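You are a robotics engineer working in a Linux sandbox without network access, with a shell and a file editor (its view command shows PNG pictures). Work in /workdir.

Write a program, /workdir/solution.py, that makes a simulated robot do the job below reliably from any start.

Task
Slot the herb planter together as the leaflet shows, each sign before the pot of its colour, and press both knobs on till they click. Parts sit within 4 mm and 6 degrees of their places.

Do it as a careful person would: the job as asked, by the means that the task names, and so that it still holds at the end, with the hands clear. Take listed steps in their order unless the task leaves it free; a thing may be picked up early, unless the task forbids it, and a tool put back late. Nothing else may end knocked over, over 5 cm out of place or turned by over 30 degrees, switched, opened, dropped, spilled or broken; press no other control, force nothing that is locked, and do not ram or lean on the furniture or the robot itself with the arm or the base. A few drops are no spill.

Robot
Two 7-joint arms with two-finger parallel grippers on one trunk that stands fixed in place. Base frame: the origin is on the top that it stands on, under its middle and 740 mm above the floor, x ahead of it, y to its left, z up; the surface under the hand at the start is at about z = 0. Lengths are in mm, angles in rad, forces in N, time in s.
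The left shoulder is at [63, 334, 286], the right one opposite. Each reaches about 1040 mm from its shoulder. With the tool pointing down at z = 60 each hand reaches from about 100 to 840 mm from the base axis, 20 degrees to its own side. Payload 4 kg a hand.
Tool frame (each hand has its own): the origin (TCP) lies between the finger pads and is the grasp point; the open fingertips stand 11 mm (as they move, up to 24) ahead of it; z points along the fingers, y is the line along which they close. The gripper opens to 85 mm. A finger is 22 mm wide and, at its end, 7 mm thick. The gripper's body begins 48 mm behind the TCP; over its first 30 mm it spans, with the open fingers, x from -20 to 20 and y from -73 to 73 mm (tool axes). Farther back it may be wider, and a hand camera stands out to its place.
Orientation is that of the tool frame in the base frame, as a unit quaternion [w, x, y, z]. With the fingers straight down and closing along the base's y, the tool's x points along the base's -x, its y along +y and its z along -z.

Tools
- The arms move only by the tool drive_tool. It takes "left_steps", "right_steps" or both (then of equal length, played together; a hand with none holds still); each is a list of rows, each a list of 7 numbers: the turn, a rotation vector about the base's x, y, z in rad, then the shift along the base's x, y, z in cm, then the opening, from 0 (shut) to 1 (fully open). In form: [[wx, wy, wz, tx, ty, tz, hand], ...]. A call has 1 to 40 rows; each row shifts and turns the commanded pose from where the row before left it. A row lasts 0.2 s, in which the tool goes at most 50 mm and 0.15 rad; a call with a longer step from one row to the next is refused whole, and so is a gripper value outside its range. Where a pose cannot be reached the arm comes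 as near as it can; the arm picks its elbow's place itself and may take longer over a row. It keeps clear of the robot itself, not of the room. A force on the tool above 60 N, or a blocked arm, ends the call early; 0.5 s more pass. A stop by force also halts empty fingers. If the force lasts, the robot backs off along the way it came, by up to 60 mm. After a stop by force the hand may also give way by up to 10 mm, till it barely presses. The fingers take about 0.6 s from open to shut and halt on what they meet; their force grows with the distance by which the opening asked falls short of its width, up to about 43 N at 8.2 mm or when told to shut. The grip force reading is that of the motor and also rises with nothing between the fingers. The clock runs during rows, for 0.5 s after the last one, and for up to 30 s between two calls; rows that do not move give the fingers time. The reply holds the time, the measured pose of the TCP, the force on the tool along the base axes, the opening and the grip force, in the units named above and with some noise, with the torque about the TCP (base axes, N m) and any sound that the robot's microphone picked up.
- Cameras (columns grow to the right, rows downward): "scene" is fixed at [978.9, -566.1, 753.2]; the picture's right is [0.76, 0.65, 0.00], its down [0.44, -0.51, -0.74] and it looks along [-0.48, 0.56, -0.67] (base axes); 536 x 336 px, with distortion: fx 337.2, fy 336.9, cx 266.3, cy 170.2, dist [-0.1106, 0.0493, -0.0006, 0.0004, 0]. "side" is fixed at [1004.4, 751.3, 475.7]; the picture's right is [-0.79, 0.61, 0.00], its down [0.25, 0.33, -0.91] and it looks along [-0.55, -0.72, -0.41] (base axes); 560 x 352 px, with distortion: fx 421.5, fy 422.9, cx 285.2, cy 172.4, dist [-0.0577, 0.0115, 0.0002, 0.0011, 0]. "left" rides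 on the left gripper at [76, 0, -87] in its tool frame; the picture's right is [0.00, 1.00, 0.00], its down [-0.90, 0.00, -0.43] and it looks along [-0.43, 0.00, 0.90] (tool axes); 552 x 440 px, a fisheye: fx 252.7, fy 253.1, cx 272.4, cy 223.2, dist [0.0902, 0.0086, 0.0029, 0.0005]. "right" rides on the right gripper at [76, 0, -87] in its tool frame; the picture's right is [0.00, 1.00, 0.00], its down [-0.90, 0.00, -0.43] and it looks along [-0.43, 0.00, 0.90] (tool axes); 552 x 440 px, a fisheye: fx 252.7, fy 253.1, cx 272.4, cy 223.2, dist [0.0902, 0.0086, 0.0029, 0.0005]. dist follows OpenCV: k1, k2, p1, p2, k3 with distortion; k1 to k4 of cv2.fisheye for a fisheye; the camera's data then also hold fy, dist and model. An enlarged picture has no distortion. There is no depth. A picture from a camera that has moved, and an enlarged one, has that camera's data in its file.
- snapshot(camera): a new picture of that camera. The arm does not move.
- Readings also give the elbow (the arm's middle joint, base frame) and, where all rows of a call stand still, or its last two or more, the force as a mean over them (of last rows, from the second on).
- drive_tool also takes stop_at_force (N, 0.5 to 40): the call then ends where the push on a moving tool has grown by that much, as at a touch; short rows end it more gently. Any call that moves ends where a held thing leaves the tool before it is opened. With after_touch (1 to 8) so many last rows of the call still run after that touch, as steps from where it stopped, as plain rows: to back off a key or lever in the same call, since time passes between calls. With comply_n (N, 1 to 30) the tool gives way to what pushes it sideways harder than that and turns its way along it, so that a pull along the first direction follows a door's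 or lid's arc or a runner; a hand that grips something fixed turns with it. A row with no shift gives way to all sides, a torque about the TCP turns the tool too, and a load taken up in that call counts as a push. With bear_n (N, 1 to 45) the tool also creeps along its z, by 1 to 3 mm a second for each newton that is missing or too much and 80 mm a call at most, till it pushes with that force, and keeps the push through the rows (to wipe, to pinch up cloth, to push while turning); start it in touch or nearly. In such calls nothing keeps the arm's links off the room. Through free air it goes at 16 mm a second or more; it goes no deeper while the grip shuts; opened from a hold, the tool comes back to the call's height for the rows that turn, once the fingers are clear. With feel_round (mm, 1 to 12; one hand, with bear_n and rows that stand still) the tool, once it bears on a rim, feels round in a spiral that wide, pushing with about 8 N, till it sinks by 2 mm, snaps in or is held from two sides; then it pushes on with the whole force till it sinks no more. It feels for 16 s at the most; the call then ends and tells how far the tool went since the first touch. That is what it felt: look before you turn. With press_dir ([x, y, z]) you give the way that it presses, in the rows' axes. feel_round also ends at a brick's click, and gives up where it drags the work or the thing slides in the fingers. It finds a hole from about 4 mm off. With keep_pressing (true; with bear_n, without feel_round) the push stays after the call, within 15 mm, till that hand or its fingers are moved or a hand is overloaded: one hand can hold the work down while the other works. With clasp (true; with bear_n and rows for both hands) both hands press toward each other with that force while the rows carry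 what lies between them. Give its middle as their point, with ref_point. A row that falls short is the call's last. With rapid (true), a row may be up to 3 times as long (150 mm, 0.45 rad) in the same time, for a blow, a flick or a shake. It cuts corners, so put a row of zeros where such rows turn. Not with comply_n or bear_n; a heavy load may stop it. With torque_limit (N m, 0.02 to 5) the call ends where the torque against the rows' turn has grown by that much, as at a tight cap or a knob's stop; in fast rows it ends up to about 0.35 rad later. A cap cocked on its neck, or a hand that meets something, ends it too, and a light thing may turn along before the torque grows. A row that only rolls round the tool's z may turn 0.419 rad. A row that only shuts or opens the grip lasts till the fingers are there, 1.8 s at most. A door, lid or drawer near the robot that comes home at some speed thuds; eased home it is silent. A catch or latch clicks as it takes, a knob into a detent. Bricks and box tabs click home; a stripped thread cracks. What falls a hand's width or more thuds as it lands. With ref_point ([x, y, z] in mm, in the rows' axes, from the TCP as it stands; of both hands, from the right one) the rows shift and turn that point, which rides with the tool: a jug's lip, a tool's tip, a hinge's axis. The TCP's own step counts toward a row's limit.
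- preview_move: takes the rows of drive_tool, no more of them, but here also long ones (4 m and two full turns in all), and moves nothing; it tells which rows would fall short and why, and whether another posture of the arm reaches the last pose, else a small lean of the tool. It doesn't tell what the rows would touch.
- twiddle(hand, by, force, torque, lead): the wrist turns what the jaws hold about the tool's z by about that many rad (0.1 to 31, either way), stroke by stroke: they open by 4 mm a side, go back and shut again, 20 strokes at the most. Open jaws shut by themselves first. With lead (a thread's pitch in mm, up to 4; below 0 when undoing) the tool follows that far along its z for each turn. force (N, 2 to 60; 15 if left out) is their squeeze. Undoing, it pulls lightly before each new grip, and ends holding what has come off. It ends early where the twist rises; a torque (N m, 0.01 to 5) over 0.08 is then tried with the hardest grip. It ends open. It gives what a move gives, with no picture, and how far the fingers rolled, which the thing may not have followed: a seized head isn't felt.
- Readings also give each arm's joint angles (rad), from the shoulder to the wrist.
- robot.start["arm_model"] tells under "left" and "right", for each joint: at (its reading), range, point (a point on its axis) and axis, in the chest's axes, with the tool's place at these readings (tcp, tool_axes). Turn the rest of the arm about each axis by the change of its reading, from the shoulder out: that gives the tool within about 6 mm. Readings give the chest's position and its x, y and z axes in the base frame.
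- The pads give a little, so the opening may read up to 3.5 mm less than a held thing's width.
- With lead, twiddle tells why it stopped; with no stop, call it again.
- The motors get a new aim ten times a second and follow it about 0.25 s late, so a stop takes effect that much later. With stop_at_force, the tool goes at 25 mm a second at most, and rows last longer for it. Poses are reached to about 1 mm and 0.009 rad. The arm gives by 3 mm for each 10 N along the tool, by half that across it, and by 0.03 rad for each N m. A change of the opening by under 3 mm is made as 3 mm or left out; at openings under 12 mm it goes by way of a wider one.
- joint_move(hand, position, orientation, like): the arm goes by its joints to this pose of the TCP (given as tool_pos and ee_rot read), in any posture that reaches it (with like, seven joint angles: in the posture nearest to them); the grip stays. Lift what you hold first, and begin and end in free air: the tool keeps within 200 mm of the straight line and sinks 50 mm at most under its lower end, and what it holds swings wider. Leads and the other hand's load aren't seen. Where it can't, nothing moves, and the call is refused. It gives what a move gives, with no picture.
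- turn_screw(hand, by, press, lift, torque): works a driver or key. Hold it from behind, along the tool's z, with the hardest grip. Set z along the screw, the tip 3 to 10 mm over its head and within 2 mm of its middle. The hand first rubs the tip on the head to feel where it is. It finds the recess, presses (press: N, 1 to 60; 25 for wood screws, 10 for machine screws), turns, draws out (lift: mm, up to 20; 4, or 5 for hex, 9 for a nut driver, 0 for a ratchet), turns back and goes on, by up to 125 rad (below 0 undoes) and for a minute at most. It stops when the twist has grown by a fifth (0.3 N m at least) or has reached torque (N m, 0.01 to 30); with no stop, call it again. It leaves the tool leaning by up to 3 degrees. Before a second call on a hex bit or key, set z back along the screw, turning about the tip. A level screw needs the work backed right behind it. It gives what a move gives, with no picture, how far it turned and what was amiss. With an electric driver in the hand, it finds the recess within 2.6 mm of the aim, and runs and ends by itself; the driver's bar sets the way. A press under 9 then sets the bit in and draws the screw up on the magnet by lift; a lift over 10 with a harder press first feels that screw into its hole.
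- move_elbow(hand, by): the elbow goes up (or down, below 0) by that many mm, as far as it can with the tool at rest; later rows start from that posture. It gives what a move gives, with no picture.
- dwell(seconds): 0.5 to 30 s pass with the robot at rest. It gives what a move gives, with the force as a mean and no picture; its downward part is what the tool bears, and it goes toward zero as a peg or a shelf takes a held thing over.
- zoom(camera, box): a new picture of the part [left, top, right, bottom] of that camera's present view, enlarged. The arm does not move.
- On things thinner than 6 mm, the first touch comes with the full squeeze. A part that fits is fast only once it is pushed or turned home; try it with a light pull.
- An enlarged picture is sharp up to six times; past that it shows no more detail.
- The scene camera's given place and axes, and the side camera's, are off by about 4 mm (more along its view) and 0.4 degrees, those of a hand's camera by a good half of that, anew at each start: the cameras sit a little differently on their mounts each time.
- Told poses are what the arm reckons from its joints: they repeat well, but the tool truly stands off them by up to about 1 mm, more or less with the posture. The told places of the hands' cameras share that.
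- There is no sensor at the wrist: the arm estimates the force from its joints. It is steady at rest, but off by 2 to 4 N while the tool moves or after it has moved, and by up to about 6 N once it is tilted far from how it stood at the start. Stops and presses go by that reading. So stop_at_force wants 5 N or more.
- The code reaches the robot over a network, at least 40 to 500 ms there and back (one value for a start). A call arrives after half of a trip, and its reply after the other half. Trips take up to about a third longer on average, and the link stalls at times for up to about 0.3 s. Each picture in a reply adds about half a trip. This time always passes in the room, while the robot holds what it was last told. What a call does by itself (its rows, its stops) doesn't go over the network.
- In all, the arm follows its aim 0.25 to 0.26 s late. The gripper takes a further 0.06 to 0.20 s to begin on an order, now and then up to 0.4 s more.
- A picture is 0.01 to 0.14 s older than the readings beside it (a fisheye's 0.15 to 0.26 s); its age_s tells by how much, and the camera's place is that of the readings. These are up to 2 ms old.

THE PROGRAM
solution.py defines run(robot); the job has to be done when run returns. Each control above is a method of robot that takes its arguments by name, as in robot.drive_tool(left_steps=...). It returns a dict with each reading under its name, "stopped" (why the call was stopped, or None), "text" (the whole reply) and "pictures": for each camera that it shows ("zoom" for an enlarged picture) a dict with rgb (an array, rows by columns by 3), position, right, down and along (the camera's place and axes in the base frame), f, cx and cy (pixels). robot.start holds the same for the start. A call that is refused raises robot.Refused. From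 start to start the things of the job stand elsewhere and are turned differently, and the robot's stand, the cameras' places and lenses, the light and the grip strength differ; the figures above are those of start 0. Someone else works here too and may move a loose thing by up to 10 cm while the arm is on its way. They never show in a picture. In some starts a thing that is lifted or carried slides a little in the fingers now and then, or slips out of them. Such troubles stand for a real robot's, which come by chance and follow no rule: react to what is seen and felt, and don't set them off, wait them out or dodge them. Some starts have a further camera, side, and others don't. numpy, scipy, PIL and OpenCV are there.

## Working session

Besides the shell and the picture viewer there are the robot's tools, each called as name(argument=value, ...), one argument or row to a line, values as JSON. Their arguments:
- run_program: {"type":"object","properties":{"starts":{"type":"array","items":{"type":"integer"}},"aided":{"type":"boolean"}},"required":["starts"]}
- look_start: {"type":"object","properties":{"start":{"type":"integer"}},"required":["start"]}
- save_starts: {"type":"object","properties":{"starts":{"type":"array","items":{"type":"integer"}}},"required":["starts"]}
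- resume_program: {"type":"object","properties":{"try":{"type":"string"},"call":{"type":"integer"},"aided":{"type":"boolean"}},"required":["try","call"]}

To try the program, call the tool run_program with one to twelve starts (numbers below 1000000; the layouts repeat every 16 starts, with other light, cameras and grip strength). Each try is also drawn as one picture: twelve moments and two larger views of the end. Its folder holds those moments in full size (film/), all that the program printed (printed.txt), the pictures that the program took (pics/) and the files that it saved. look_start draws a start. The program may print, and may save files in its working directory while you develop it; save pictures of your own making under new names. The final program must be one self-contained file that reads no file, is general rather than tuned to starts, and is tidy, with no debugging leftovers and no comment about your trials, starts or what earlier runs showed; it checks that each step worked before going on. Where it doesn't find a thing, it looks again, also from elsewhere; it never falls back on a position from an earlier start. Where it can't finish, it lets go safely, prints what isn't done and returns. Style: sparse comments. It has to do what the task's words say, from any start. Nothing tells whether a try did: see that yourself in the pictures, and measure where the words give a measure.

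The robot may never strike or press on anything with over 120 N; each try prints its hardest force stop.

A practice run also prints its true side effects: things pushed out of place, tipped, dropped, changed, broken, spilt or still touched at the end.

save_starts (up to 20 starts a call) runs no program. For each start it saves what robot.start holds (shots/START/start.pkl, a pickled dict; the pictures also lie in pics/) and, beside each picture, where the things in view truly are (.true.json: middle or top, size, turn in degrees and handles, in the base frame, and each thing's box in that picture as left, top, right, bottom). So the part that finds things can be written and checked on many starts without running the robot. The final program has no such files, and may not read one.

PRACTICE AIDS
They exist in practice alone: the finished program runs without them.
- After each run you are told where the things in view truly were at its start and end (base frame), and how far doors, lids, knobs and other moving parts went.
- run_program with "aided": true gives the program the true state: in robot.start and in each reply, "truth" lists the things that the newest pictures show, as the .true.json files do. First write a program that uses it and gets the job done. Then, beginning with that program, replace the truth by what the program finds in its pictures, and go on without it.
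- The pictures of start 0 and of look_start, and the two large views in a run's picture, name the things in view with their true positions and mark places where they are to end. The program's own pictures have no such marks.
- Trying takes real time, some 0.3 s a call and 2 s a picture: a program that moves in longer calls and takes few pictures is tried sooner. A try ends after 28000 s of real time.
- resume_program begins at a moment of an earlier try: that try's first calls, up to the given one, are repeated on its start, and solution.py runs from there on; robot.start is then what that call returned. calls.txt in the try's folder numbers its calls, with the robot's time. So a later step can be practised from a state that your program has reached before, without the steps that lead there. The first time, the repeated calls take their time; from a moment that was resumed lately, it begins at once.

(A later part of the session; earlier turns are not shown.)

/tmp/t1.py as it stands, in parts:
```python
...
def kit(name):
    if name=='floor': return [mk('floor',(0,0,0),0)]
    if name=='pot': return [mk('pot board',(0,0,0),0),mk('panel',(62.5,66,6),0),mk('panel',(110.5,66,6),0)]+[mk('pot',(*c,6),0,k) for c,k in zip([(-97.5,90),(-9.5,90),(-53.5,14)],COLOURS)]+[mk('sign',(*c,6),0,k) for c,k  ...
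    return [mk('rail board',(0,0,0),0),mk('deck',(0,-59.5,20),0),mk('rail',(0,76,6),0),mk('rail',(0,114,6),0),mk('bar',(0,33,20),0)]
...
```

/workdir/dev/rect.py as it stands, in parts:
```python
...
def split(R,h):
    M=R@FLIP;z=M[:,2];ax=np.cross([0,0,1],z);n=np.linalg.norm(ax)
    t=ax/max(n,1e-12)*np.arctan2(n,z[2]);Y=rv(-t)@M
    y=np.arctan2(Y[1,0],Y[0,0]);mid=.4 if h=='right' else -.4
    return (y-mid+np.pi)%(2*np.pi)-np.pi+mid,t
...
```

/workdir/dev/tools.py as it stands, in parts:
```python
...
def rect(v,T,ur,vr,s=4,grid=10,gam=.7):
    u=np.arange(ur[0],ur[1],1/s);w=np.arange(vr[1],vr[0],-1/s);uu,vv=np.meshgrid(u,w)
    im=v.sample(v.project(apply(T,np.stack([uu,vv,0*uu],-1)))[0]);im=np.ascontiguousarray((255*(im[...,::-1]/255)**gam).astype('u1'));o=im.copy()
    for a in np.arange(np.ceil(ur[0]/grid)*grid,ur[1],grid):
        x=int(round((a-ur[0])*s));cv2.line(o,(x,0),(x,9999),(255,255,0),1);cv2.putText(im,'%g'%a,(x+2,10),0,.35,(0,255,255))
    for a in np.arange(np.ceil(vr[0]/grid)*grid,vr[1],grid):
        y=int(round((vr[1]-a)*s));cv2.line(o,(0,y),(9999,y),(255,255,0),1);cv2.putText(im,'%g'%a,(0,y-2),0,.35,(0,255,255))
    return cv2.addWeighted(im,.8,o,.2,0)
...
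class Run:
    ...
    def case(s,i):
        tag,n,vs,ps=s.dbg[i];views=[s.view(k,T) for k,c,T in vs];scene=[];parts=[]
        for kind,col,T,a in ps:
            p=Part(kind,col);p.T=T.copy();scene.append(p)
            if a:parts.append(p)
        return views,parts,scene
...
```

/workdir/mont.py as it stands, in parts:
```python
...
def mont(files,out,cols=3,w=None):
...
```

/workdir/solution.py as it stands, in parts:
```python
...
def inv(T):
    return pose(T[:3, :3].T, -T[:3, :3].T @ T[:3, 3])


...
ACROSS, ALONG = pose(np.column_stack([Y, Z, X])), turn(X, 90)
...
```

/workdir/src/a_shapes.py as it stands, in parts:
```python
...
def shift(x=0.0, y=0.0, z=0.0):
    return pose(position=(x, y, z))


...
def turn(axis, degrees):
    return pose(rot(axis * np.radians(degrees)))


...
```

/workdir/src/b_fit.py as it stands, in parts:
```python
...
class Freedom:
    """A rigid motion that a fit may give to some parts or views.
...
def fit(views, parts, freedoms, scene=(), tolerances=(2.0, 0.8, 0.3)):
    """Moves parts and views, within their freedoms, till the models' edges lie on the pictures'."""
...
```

View /tmp/a.png

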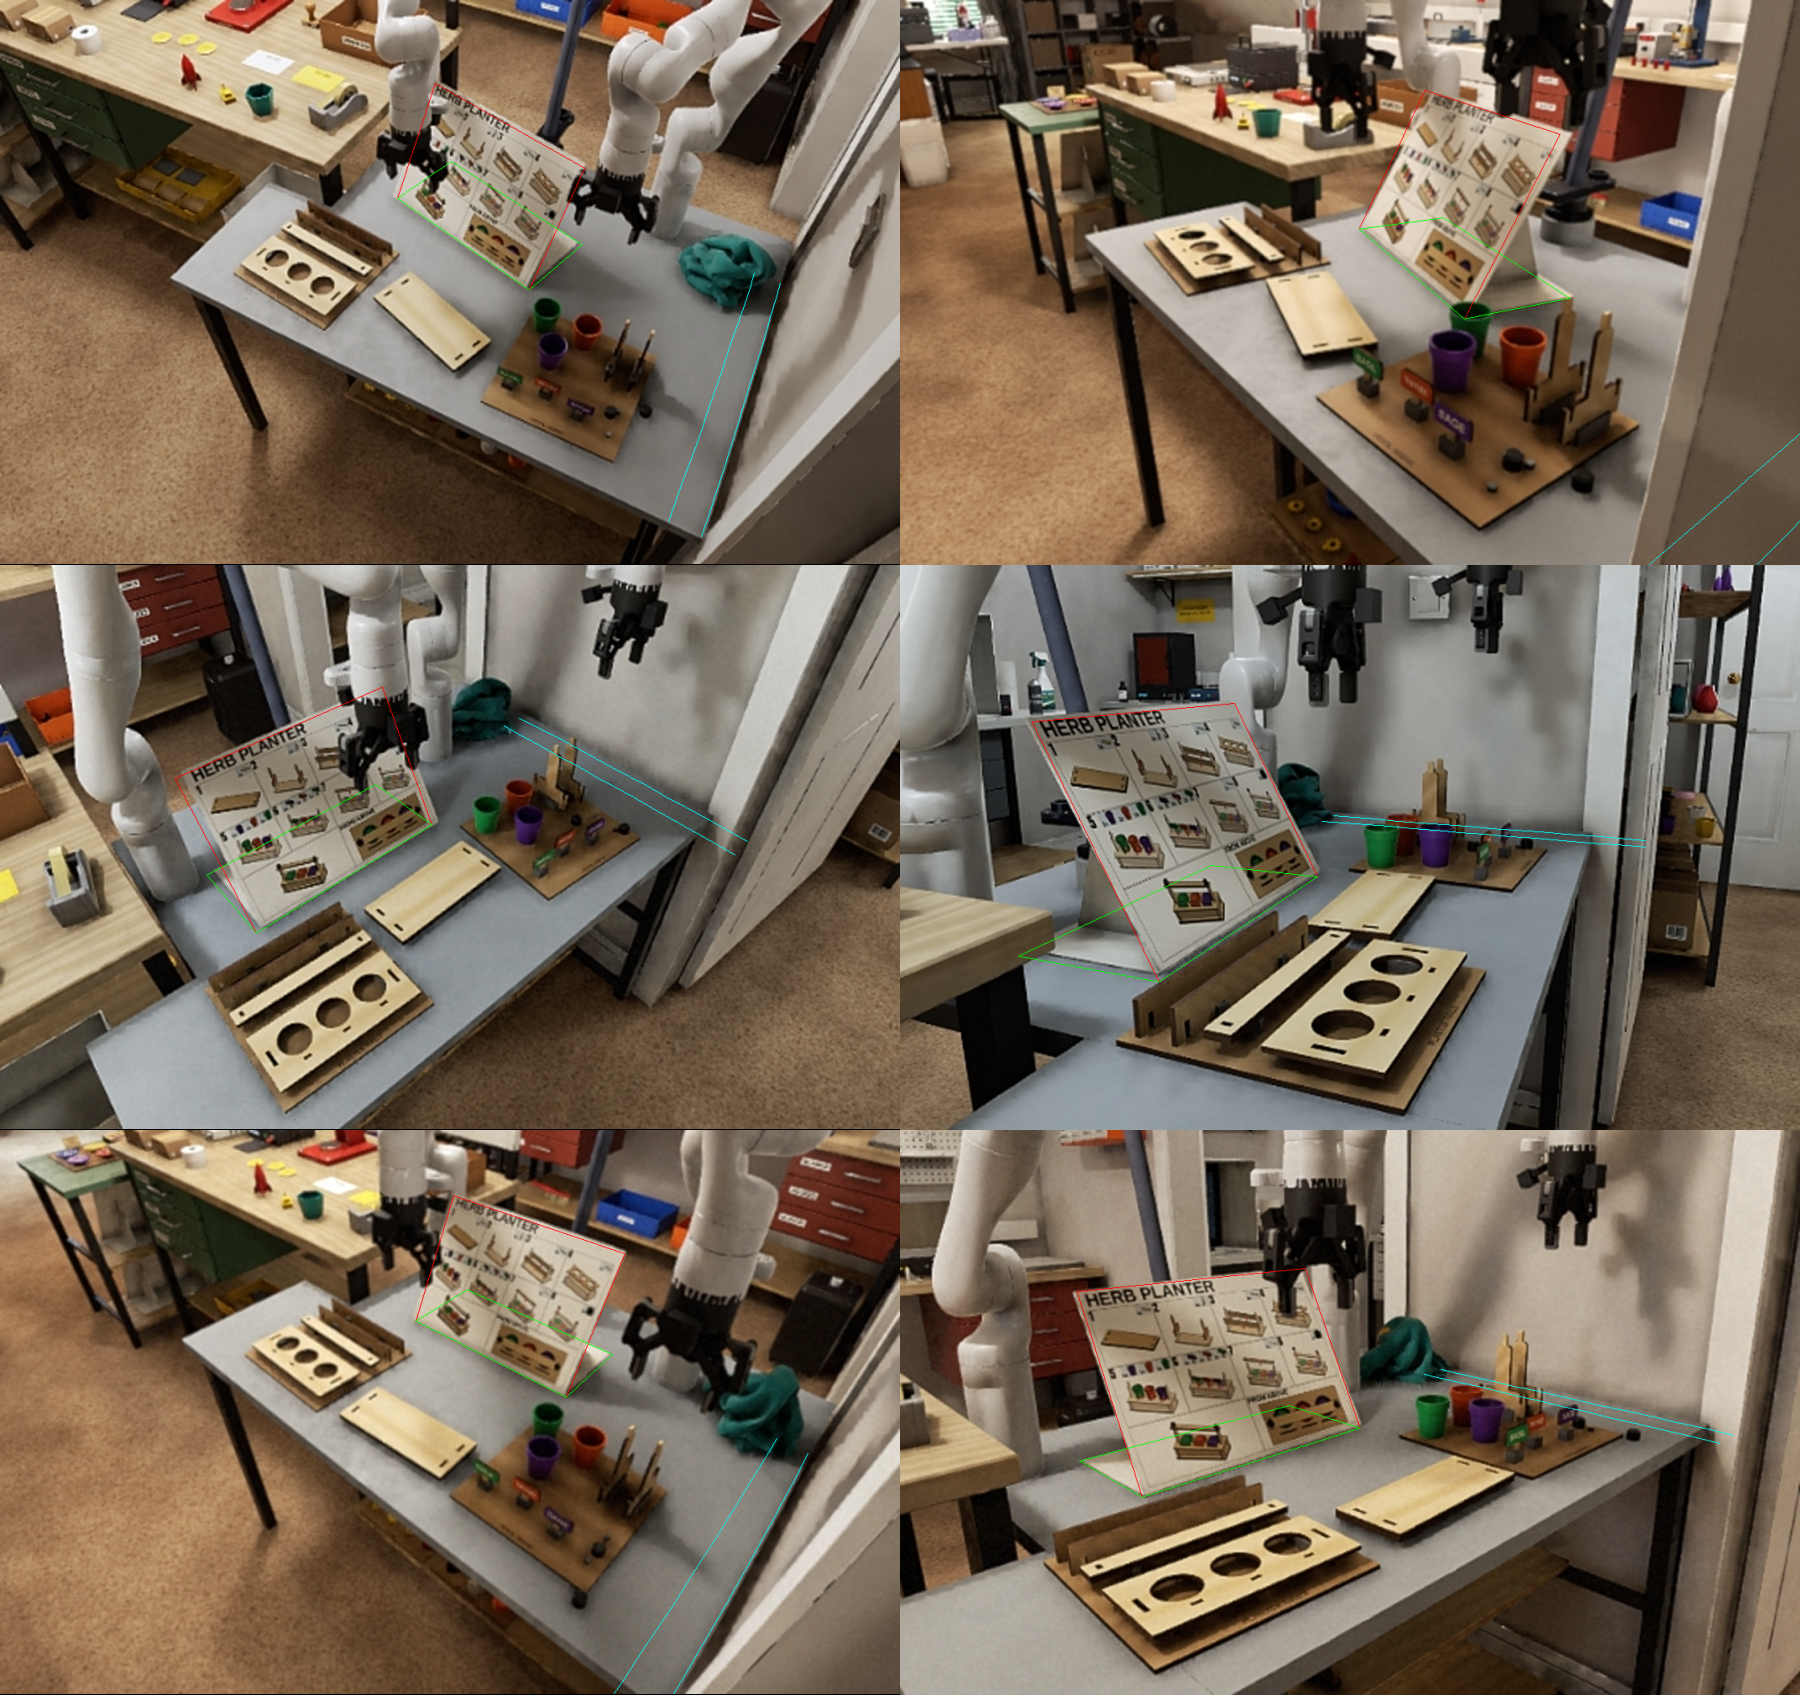

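```bash
cd /workdir; cat > /tmp/t2.py <<'E'
exec(open('/tmp/t1.py').read().split('S={')[0])
ims=[]
for n in('11.7','11.13'):
    r=Run(n);cal=r.case([d[0] for d in r.dbg].index('calib'))[0];mount={v.camera:inv(v.told)@v.T for v in cal};tr=r.log[0][3]['truth']
    views=[v for i,c in enumerate(r.dbg) if c[0]=='survey' for v in r.case(i)[0]]
    for v in views:v.T=v.told@mount[v.camera]
    ps=kit('pot');T=shift(*tr[1]['centre'][:2])@turn(Z,tr[1]['yaw'])@shift(-62.5,-66)
    for p in ps:p.T=T@p.T
    fit(views[-3:-2],ps,[Freedom(ps,(0,0,2),(4,4,0),T)],tolerances=(4,3,1.5,.6))
    ims.append(rect(views[-3],ps[0].T@shift(z=14),(60,140),(-110,10),s=5))
    if n=='11.7':
        for v in views[-2:]: ims.append(rect(v,ps[0].T@shift(x=105)@ACROSS,(-100,0),(-40,80),s=5))
    i=[d[0] for d in r.dbg].index('pick bar');vs,parts,_=r.case(i)
    B=parts[0].T@shift(0,-33,-20)
    ims.append(rect(vs[0],B@shift(z=20),(-140,140),(-140,140),s=2.15,grid=20))
    if n=='11.13': ims.append(rect(vs[2],B@shift(z=20),(-140,140),(-140,140),s=2.15,grid=20))
mont(ims,'/tmp/a.png',4)
E
python3 /tmp/t2.py
```

```text
(no output)
```

View /tmp/a.png

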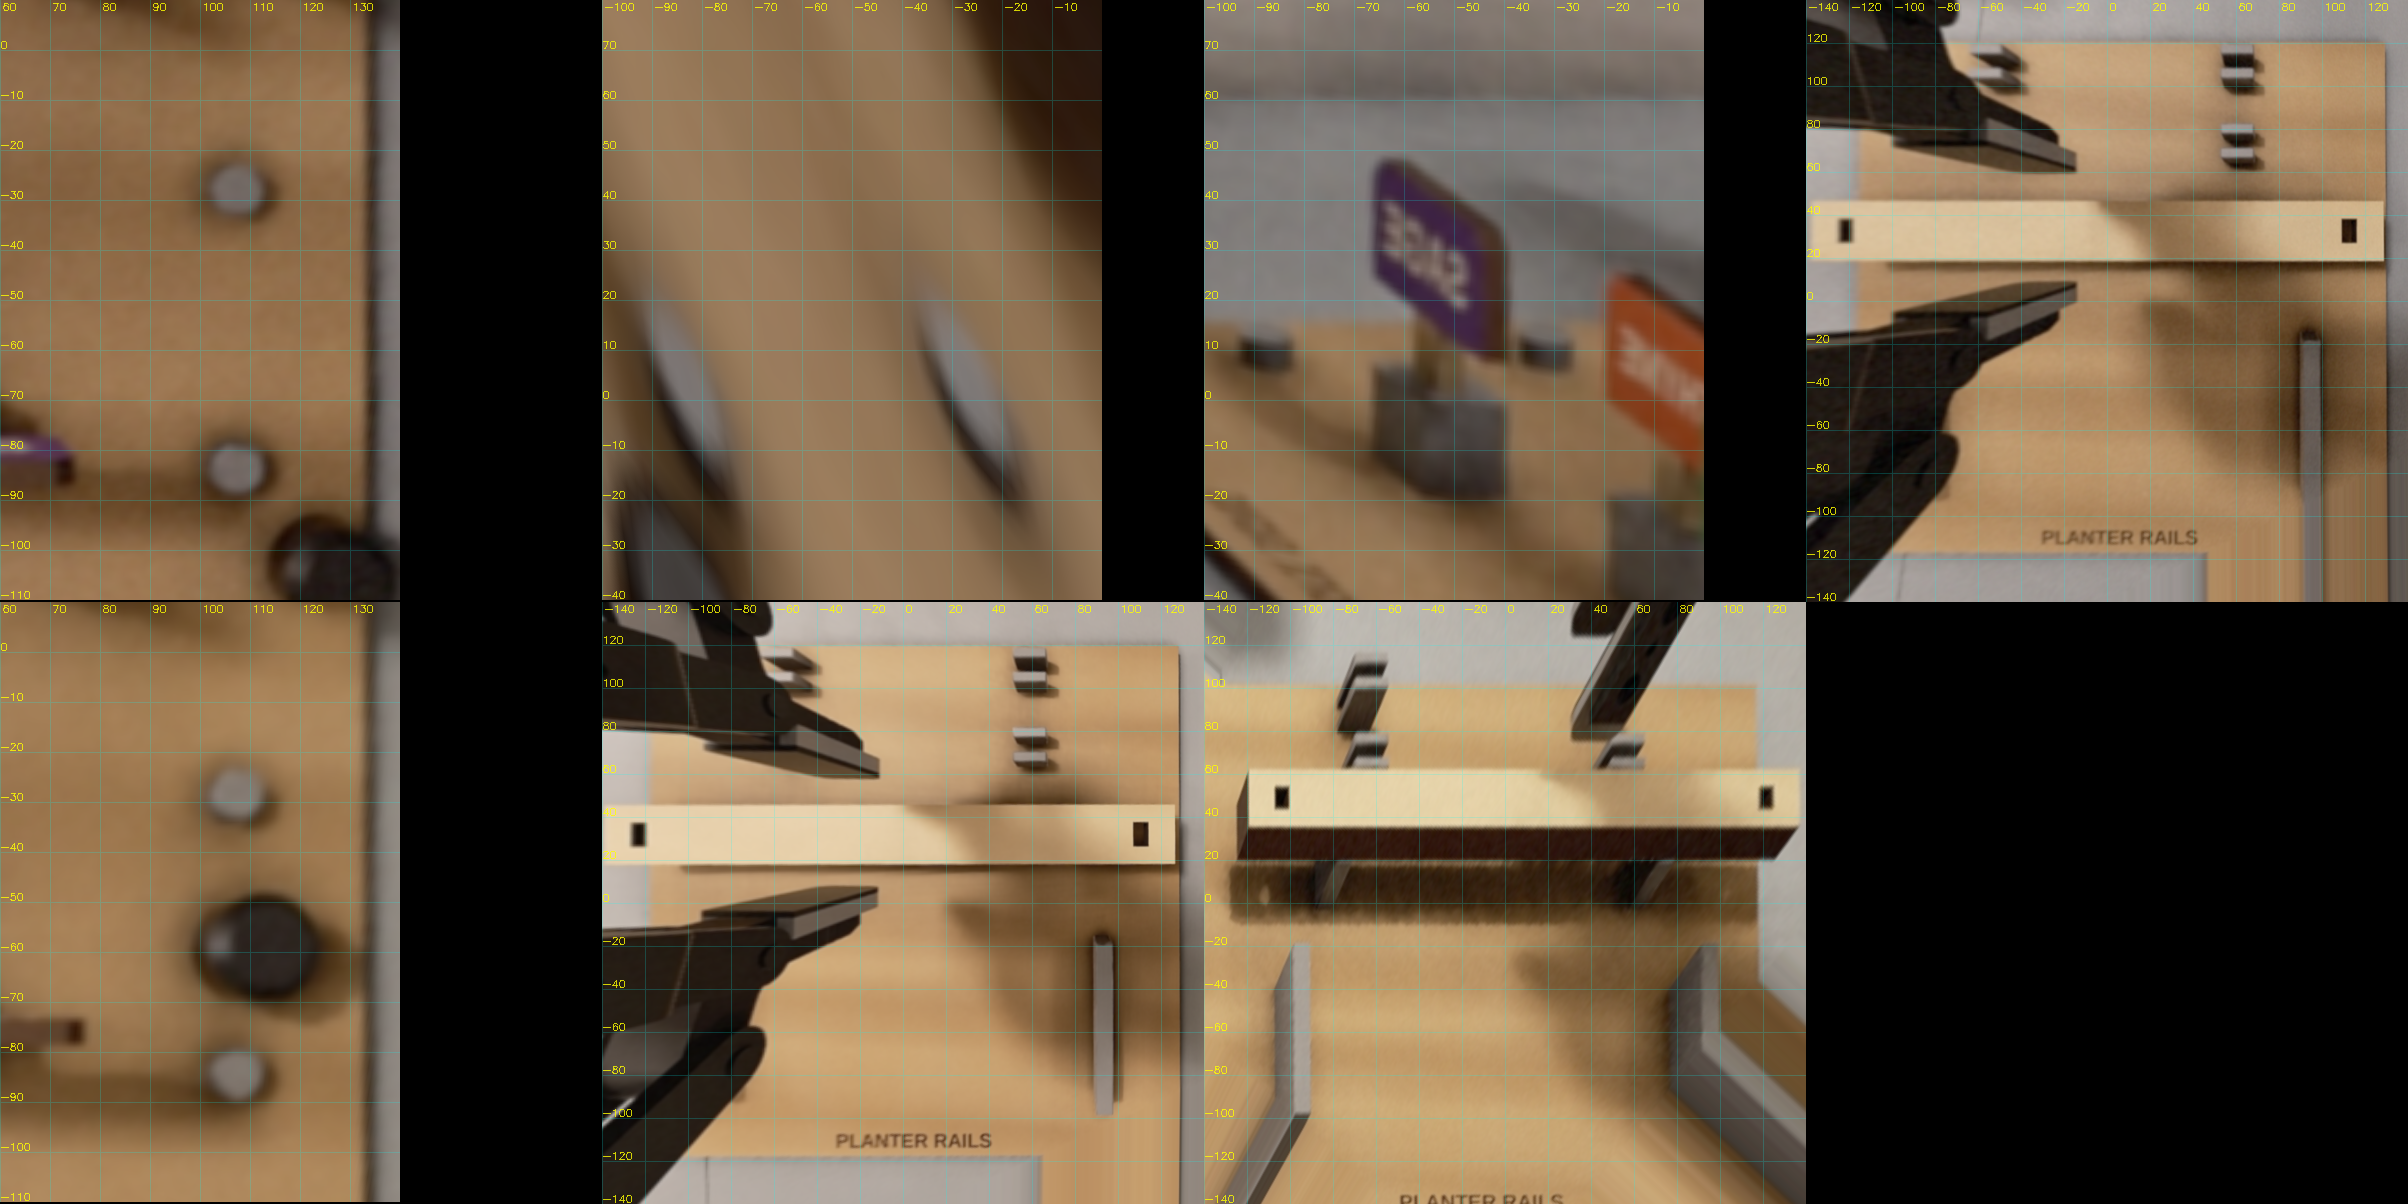

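```bash
cd /workdir && ls . src dev old && wc -l src/*.py dev/*.py
```

```text
.:
dev
mont.py
old
pics
runs
shots
show_truth.py
solution.py
src
start0

dev:
events.py
hooks.py
log.py
notes.py
rect.py
tools.py
v1.py
x0.py

old:
src_v1

src:
a_shapes.py
b_fit.py
c_rig.py
  329 src/a_shapes.py
  310 src/b_fit.py
  127 src/c_rig.py
   13 dev/events.py
   27 dev/hooks.py
    7 dev/log.py
    8 dev/notes.py
   93 dev/rect.py
   54 dev/tools.py
  155 dev/v1.py
   77 dev/x0.py
 1200 total
```

```bash
cd /workdir && cat src/a_shapes.py
```

```text
"""Slots the herb planter together, guided by fitting part models to camera pictures."""
from copy import copy
from functools import cached_property, lru_cache
from itertools import islice, product

import cv2
import numpy as np
from scipy.spatial.transform import Rotation

X, Y, Z = np.eye(3)
HANDS = ("left", "right")
COLOURS = ("green", "orange", "purple")
MATERIALS = ("wood", "burnt", "black", "board") + COLOURS
WOOD, BURNT, BLACK, BOARD = range(4)
RANDOM = np.random.default_rng(0)


# ---------------------------------------------------------------- poses (4 x 4, mm)

def pose(rotation=np.eye(3), position=(0, 0, 0)):
    T = np.eye(4)
    T[:3, :3], T[:3, 3] = rotation, position
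    return T


def shift(x=0.0, y=0.0, z=0.0):
    return pose(position=(x, y, z))


def rot(vector):
    return Rotation.from_rotvec(vector).as_matrix()


def rotvec(R):
    return Rotation.from_matrix(R).as_rotvec()


def turn(axis, degrees):
    return pose(rot(axis * np.radians(degrees)))


def inv(T):
    return pose(T[:3, :3].T, -T[:3, :3].T @ T[:3, 3])


def rigid(T):
    return pose(rot(rotvec(T[:3, :3])), T[:3, 3])


def apply(T, points):
    return np.asarray(points) @ T[:3, :3].T + T[:3, 3]


def norm(v):
    return np.linalg.norm(v, axis=-1)


def unit(v):
    return v / np.maximum(norm(v), 1e-12)[..., None]


def heading(T):
    return np.degrees(np.arctan2(T[1, 0], T[0, 0]))


def angle(a, b):
    return np.degrees(np.arccos(np.clip(unit(a) @ unit(b), -1, 1)))


def swing(a, b):
    """The shortest turn, as a rotation vector, that takes direction a to b."""
    return unit(np.cross(a, b)) * np.radians(angle(a, b))


DOWN = turn(X, 180)


def downward(position, yaw):
    return shift(*position) @ turn(Z, yaw) @ DOWN


# ---------------------------------------------------------------- shapes

def rectangle(x, y, width, depth):
    return [(x + i * width / 2, y + j * depth / 2) for i, j in ((-1, -1), (1, -1), (1, 1), (-1, 1))]


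def circle(x, y, radius, count=32):
    return [(x + radius * np.cos(a), y + radius * np.sin(a)) for a in np.arange(count) * 2 * np.pi / count]


def mirrored(half, about=0.0):
    return [(about + p[0], *p[1:]) for p in half] + [(about - p[0], *p[1:]) for p in half[::-1]]


def edge_samples(a, b, normals, materials, sharp, step):
    """Rows of: point, tangent, both faces' normals, their materials, whether the edge is sharp."""
    count = max(1, round(norm(b - a) / step))
    points = a + (b - a) * ((np.arange(count) + 0.5) / count)[:, None]
    return np.hstack([points, np.tile(np.r_[unit(b - a), normals[0], normals[1], materials, sharp], (count, 1))])


class Profile:
    """Signed distance to a flat outline with holes; negative inside."""
    SCALE, RIM = 4, 16

    def __init__(self, loops):
        loops = [np.array([p[:2] for p in loop], float) for loop in loops]
        self.lo, self.hi = loops[0].min(0), loops[0].max(0)
        self.origin = self.lo - self.RIM
        mask = np.zeros(((self.hi - self.lo + 2 * self.RIM) * self.SCALE).astype(int)[::-1], np.uint8)
        cv2.fillPoly(mask, [np.round((p - self.origin) * self.SCALE).astype(np.int32) for p in loops], 1)
        outer, inner = (cv2.distanceTransform(m, cv2.DIST_L2, 5) for m in (1 - mask, mask))
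        self.field = (outer - np.maximum(inner - 1, 0)) / self.SCALE

    def distance(self, u, v):
        col = np.clip((u - self.origin[0]) * self.SCALE + 0.5, 0, self.field.shape[1] - 1).astype(int)
        row = np.clip((v - self.origin[1]) * self.SCALE + 0.5, 0, self.field.shape[0] - 1).astype(int)
        return self.field[row, col]


class Slab:
    """A sheet cut to an anticlockwise outline. A corner's third value is its own thickness."""

    def __init__(self, outline, thickness, frame, face, rim, holes=(), step=2.0):
        self.profile, self.half, self.frame = Profile([outline, *holes]), thickness / 2, frame
        self.lo, self.hi = np.r_[self.profile.lo, -self.half], np.r_[self.profile.hi, self.half]
        edges, skin = [], []
        for loop in [outline] + [hole[::-1] for hole in holes]:
            top = np.array([(p[0], p[1], (p[2] if len(p) > 2 else thickness) / 2) for p in loop])
            low = top * (1, 1, -1)
            out = unit(np.cross(top - np.roll(top, 1, 0), Z))
            for i in range(len(top)):
                for ring, side in ((top, Z), (low, -Z)):
                    edges.append(edge_samples(ring[i - 1], ring[i], (side, out[i]), (face, rim), 1, step))
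                skin += [np.r_[p[:2], 0, out[i], rim] for p in edges[-1][::2]]
                sharp = out[i - 1] @ out[i] < 0.9
                edges.append(edge_samples(low[i - 1], top[i - 1], (out[i - 1], out[i]), (rim, rim), sharp, step))
        u, v = np.meshgrid(*(np.linspace(a + 1.5, b - 1.5, 2 + int((b - a) / step / 2))
                             for a, b in zip(self.lo[:2], self.hi[:2])))
        inner = self.profile.distance(u, v) < -1
        for side in (1, -1):
            rest = np.tile((side * self.half, 0, 0, side, face), (inner.sum(), 1))
            skin.append(np.column_stack([u[inner], v[inner], rest]))
        self.edges, self.skin = np.vstack(edges), np.vstack(skin)

    def distance(self, p):
        return np.maximum(self.profile.distance(p[..., 0], p[..., 1]), np.abs(p[..., 2]) - self.half)


class Lathe:
    """A solid of revolution about z; the (radius, z) section runs anticlockwise."""
    FACETS = 48

    def __init__(self, section, material, step):
        self.profile, self.frame = Profile([mirrored(section)]), np.eye(4)
        radius, height = self.profile.hi
        self.lo, self.hi = np.array([-radius, -radius, 0]), np.array([radius, radius, height])
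        ring = np.array([(r, 0, z) for r, z in [(0, section[0][1]), *section, (0, section[-1][1])]], float)
        out = unit(np.cross(Y, np.diff(ring, axis=0)))
        half, both = rot(Z * np.pi / self.FACETS), (material, material)
        edges = [np.r_[ring[i], Y, out[i - 1], out[i], both, 1] for i in range(1, len(out))]
        skin = []
        for i, n in enumerate(out):
            line = edge_samples(ring[i], ring[i + 1], (half @ n, half.T @ n), both, 0, step)
            skin += [np.r_[p[:3], n, material] for p in line[::2]]
            if n[0] > 0.1:
                edges.append(line)
        turns = [turn(Z, 360 * k / self.FACETS) for k in range(self.FACETS)]
        self.edges = np.vstack([moved(T, np.vstack(edges), 3) for T in turns])
        self.skin = np.vstack([moved(T, np.vstack(skin), 1) for T in turns[::2]])

    def distance(self, p):
        return self.profile.distance(np.hypot(p[..., 0], p[..., 1]), p[..., 2])


def moved(T, rows, directions):
    rows = rows.copy()
    rows[:, :3] = apply(T, rows[:, :3])
    for k in range(3, 3 + 3 * directions, 3):
        rows[:, k:k + 3] = rows[:, k:k + 3] @ T[:3, :3].T
    return rows


class Shape:
    def __init__(self, *solids):
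        self.solids = solids
        edges = [moved(s.frame, s.edges, 3) for s in solids]
        for i, solid in enumerate(solids):
            for other in solids:
                if other is not solid:
                    edges[i] = edges[i][other.distance(apply(inv(other.frame), edges[i][:, :3])) > 0.3]
        self.edges = np.vstack(edges)
        self.skin = np.vstack([moved(s.frame, s.skin, 1) for s in solids])
        self.points = np.vstack([self.edges[self.edges[:, 14] > 0, :3], self.skin[:, :3]])
        self.lo, self.hi = self.points.min(0), self.points.max(0)
        self.middle, self.radius = (self.lo + self.hi) / 2, norm(self.hi - self.lo) / 2
        ways = np.array([d for d in product((-1, 0, 1), repeat=3) if any(d)])
        self.hull = self.points[(self.points @ ways.T).argmax(0)]
        self.sketches = {}

    def contour(self, eye):
        """The edges that show from the eye, as rows of: point, tangent, the normal of the face
        that is turned to the eye, the other face's normal and the first face's material."""
        e = self.edges
        first, second = ((e[:, k:k + 3] * (eye - e[:, :3])).sum(1) > 0 for k in (6, 9))
        crease = first & second & (e[:, 14] > 0) & ((e[:, 12] != e[:, 13]) | (e[:, 12] > BOARD))
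        return np.vstack([e[first & ~second, :13], e[crease | (second & ~first)][:, np.r_[0:6, 9:12, 6:9, 13]]])

    def distance(self, points):
        return np.min([s.distance(apply(inv(s.frame), points)) for s in self.solids], axis=0)

    def hides(self, T, eye, points):
        """Which points this shape, at pose T, hides from the eye."""
        hidden = np.zeros(len(points), bool)
        for solid in self.solids:
            local = inv(T @ solid.frame)
            p = apply(local, points)
            ray = apply(local, eye) - p + 1e-9
            a, b = (solid.lo - p) / ray, (solid.hi - p) / ray
            near, far = np.minimum(a, b).max(1).clip(0), np.maximum(a, b).min(1).clip(None, 1)
            hit = np.flatnonzero((near < far) & ~hidden)
            t = near[hit, None] + (far - near)[hit, None] * np.linspace(0.1, 0.99, 32) ** 2
            hidden[hit] = (solid.distance(p[hit, None] + t[..., None] * ray[hit, None]) < -0.2).any(1)
        return hidden


def joined(parts):
    """One shape for several parts as they stand, in the frame of the first."""
    solids = []
    for part in parts:
        for solid in map(copy, part.shape.solids):
            solid.frame = inv(parts[0].T) @ part.T @ solid.frame
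            solids.append(solid)
    return Shape(*solids)


def block(x, y, width, depth, bottom, top, face=BLACK, rim=BLACK, holes=()):
    return Slab(rectangle(x, y, width, depth), top - bottom, shift(z=(top + bottom) / 2), face, rim, holes)


def tenon(frame, at, width, thickness, root, tip, bevel):
    neck = tip + np.sign(root - tip) * bevel * 1.75
    half = [(width / 2 - bevel, tip, thickness - 2 * bevel), (width / 2, neck), (width / 2, root)]
    return Slab(mirrored(half if tip < root else half[::-1], at), thickness, frame, WOOD, WOOD, step=1.2)


ACROSS, ALONG = pose(np.column_stack([Y, Z, X])), turn(X, 90)


@lru_cache(None)
def shape_of(kind, colour=None):
    """A part's frame has x along the planter, z up and its origin under the part's middle."""
    ends = (-110, 110)
    if kind == "floor":
        slots = [rectangle(x, y, 6.6, 20.6) for x in ends for y in (-24, 24)]
        return Shape(block(0, 0, 250, 104, 6, 18, WOOD, BURNT, slots))
    if kind == "panel":
        half = [(50, 11), (50, 53), (46, 53), (44.3, 50), (44.3, 35), (37.7, 35), (37.7, 50), (36, 53),
                (14, 53), (14, 127), (10, 131)]
        return Shape(Slab(mirrored(half), 6, ACROSS, WOOD, BURNT), tenon(ACROSS, 0, 10, 6, 131, 150, 1.3),
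                     *(tenon(ACROSS, y, 20, 6, 11, 0, 1.3) for y in (-24, 24)))
    if kind == "rail":
        half = [(105, 0), (106.7, 3), (106.7, 18), (113.3, 18), (113.3, 3), (115, 0), (125, 0), (125, 36)]
        return Shape(Slab(mirrored(half), 6, ALONG, WOOD, BURNT))
    if kind == "deck":
        holes = [rectangle(x, 0, 7, 29) for x in ends]
        for x in (-68, 0, 68):
            holes += [circle(x, 6, 26.4), rectangle(x, -31, 12.8, 5.8)]
        return Shape(block(0, 0, 250, 104, 0, 6, WOOD, BURNT, holes))
    if kind == "bar":
        return Shape(block(0, 0, 250, 26, 0, 9, WOOD, BURNT, [rectangle(x, 0, 6.8, 10.8) for x in ends]))
    if kind == "pot":
        section = [(21, 0), (26, 50), (28, 50), (28, 62), (24.5, 62), (19, 3)]
        return Shape(Lathe(section, MATERIALS.index(colour), 4))
    if kind == "sign":
        plate = Slab(mirrored([(26, 30), (26, 50), (22, 54)]), 5, ALONG, MATERIALS.index(colour), BURNT, step=1.2)
        return Shape(plate, tenon(ALONG, 0, 12, 5, 30, 0, 0.75))
    if kind == "knob":
        return Shape(Lathe([(6, 11), (7, 0), (11, 0), (11, 14), (8, 17)], BLACK, 1.5))
    if kind == "pot board":
        return Shape(block(0, 0, 270, 260, 0, 6, BOARD, BURNT),
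                     *(block(x + dx, 66, 4, 70, 6, 28) for x in (62.5, 110.5) for dx in (-5.5, 5.5)),
                     *(block(x, y, 20, 14, 6, 24) for x, y in ((-101.5, -76), (-29.5, -62), (42.5, -76))))
    if kind == "rail board":
        return Shape(block(0, 0, 270, 260, 0, 6, BOARD, BURNT),
                     *(block(x, y + dy, 16, 5, 6, 20) for x in (-60, 60) for y in (76, 114) for dy in (-6, 6)))


def reach(opening):
    """How far the fingertips stand ahead of the TCP."""
    return np.sqrt(56.6 ** 2 - (opening / 2 - 6.3) ** 2) - 32.6


@lru_cache(None)
def palm():
    return (Slab(mirrored([(42, -95), (42, -75), (22, -47)]), 44, ACROSS, BLACK, BLACK, step=5),
            Slab(circle(0, 0, 46, 12), 265, shift(z=-227.5), BLACK, BLACK, step=10),
            block(-45, 0, 26, 36, -125, -83), block(77, 0, 40, 34, -125, -90))


@lru_cache(32)
def gripper_shape(opening):
    y, tip = opening / 2, reach(opening)
    elbow = -60 - 0.35 * opening
    links = [(y, tip - 38), (y, tip - 46), (min(y + 2, 22), -50), (40, -88), (64 + y / 7, elbow - 10),
             (65 + y / 6, elbow), (y + 33, tip - 46), (y + 14, tip - 38)]
    outlines = ((rectangle(y + 3.5, tip - 19, 7, 38), 22, 1.5), (rectangle(y + 10.5, tip - 22, 7, 32), 15, 2),
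                (links, 36, 4))
    return Shape(*palm(), *(Slab(outline, width, turn(Z, side) @ ACROSS, BLACK, BLACK, step=step)
                            for side in (0, 180) for outline, width, step in outlines))


class Part:
    def __init__(self, kind, colour=None):
        self.kind, self.colour, self.shape = kind, colour, shape_of(kind, colour)
        self.name = f"{colour} {kind}" if colour else kind
        self.T = None
        self.seat = None

    @property
    def middle(self):
        return apply(self.T, self.shape.middle)

    @property
    def points(self):
        return apply(self.T, self.shape.points)
```

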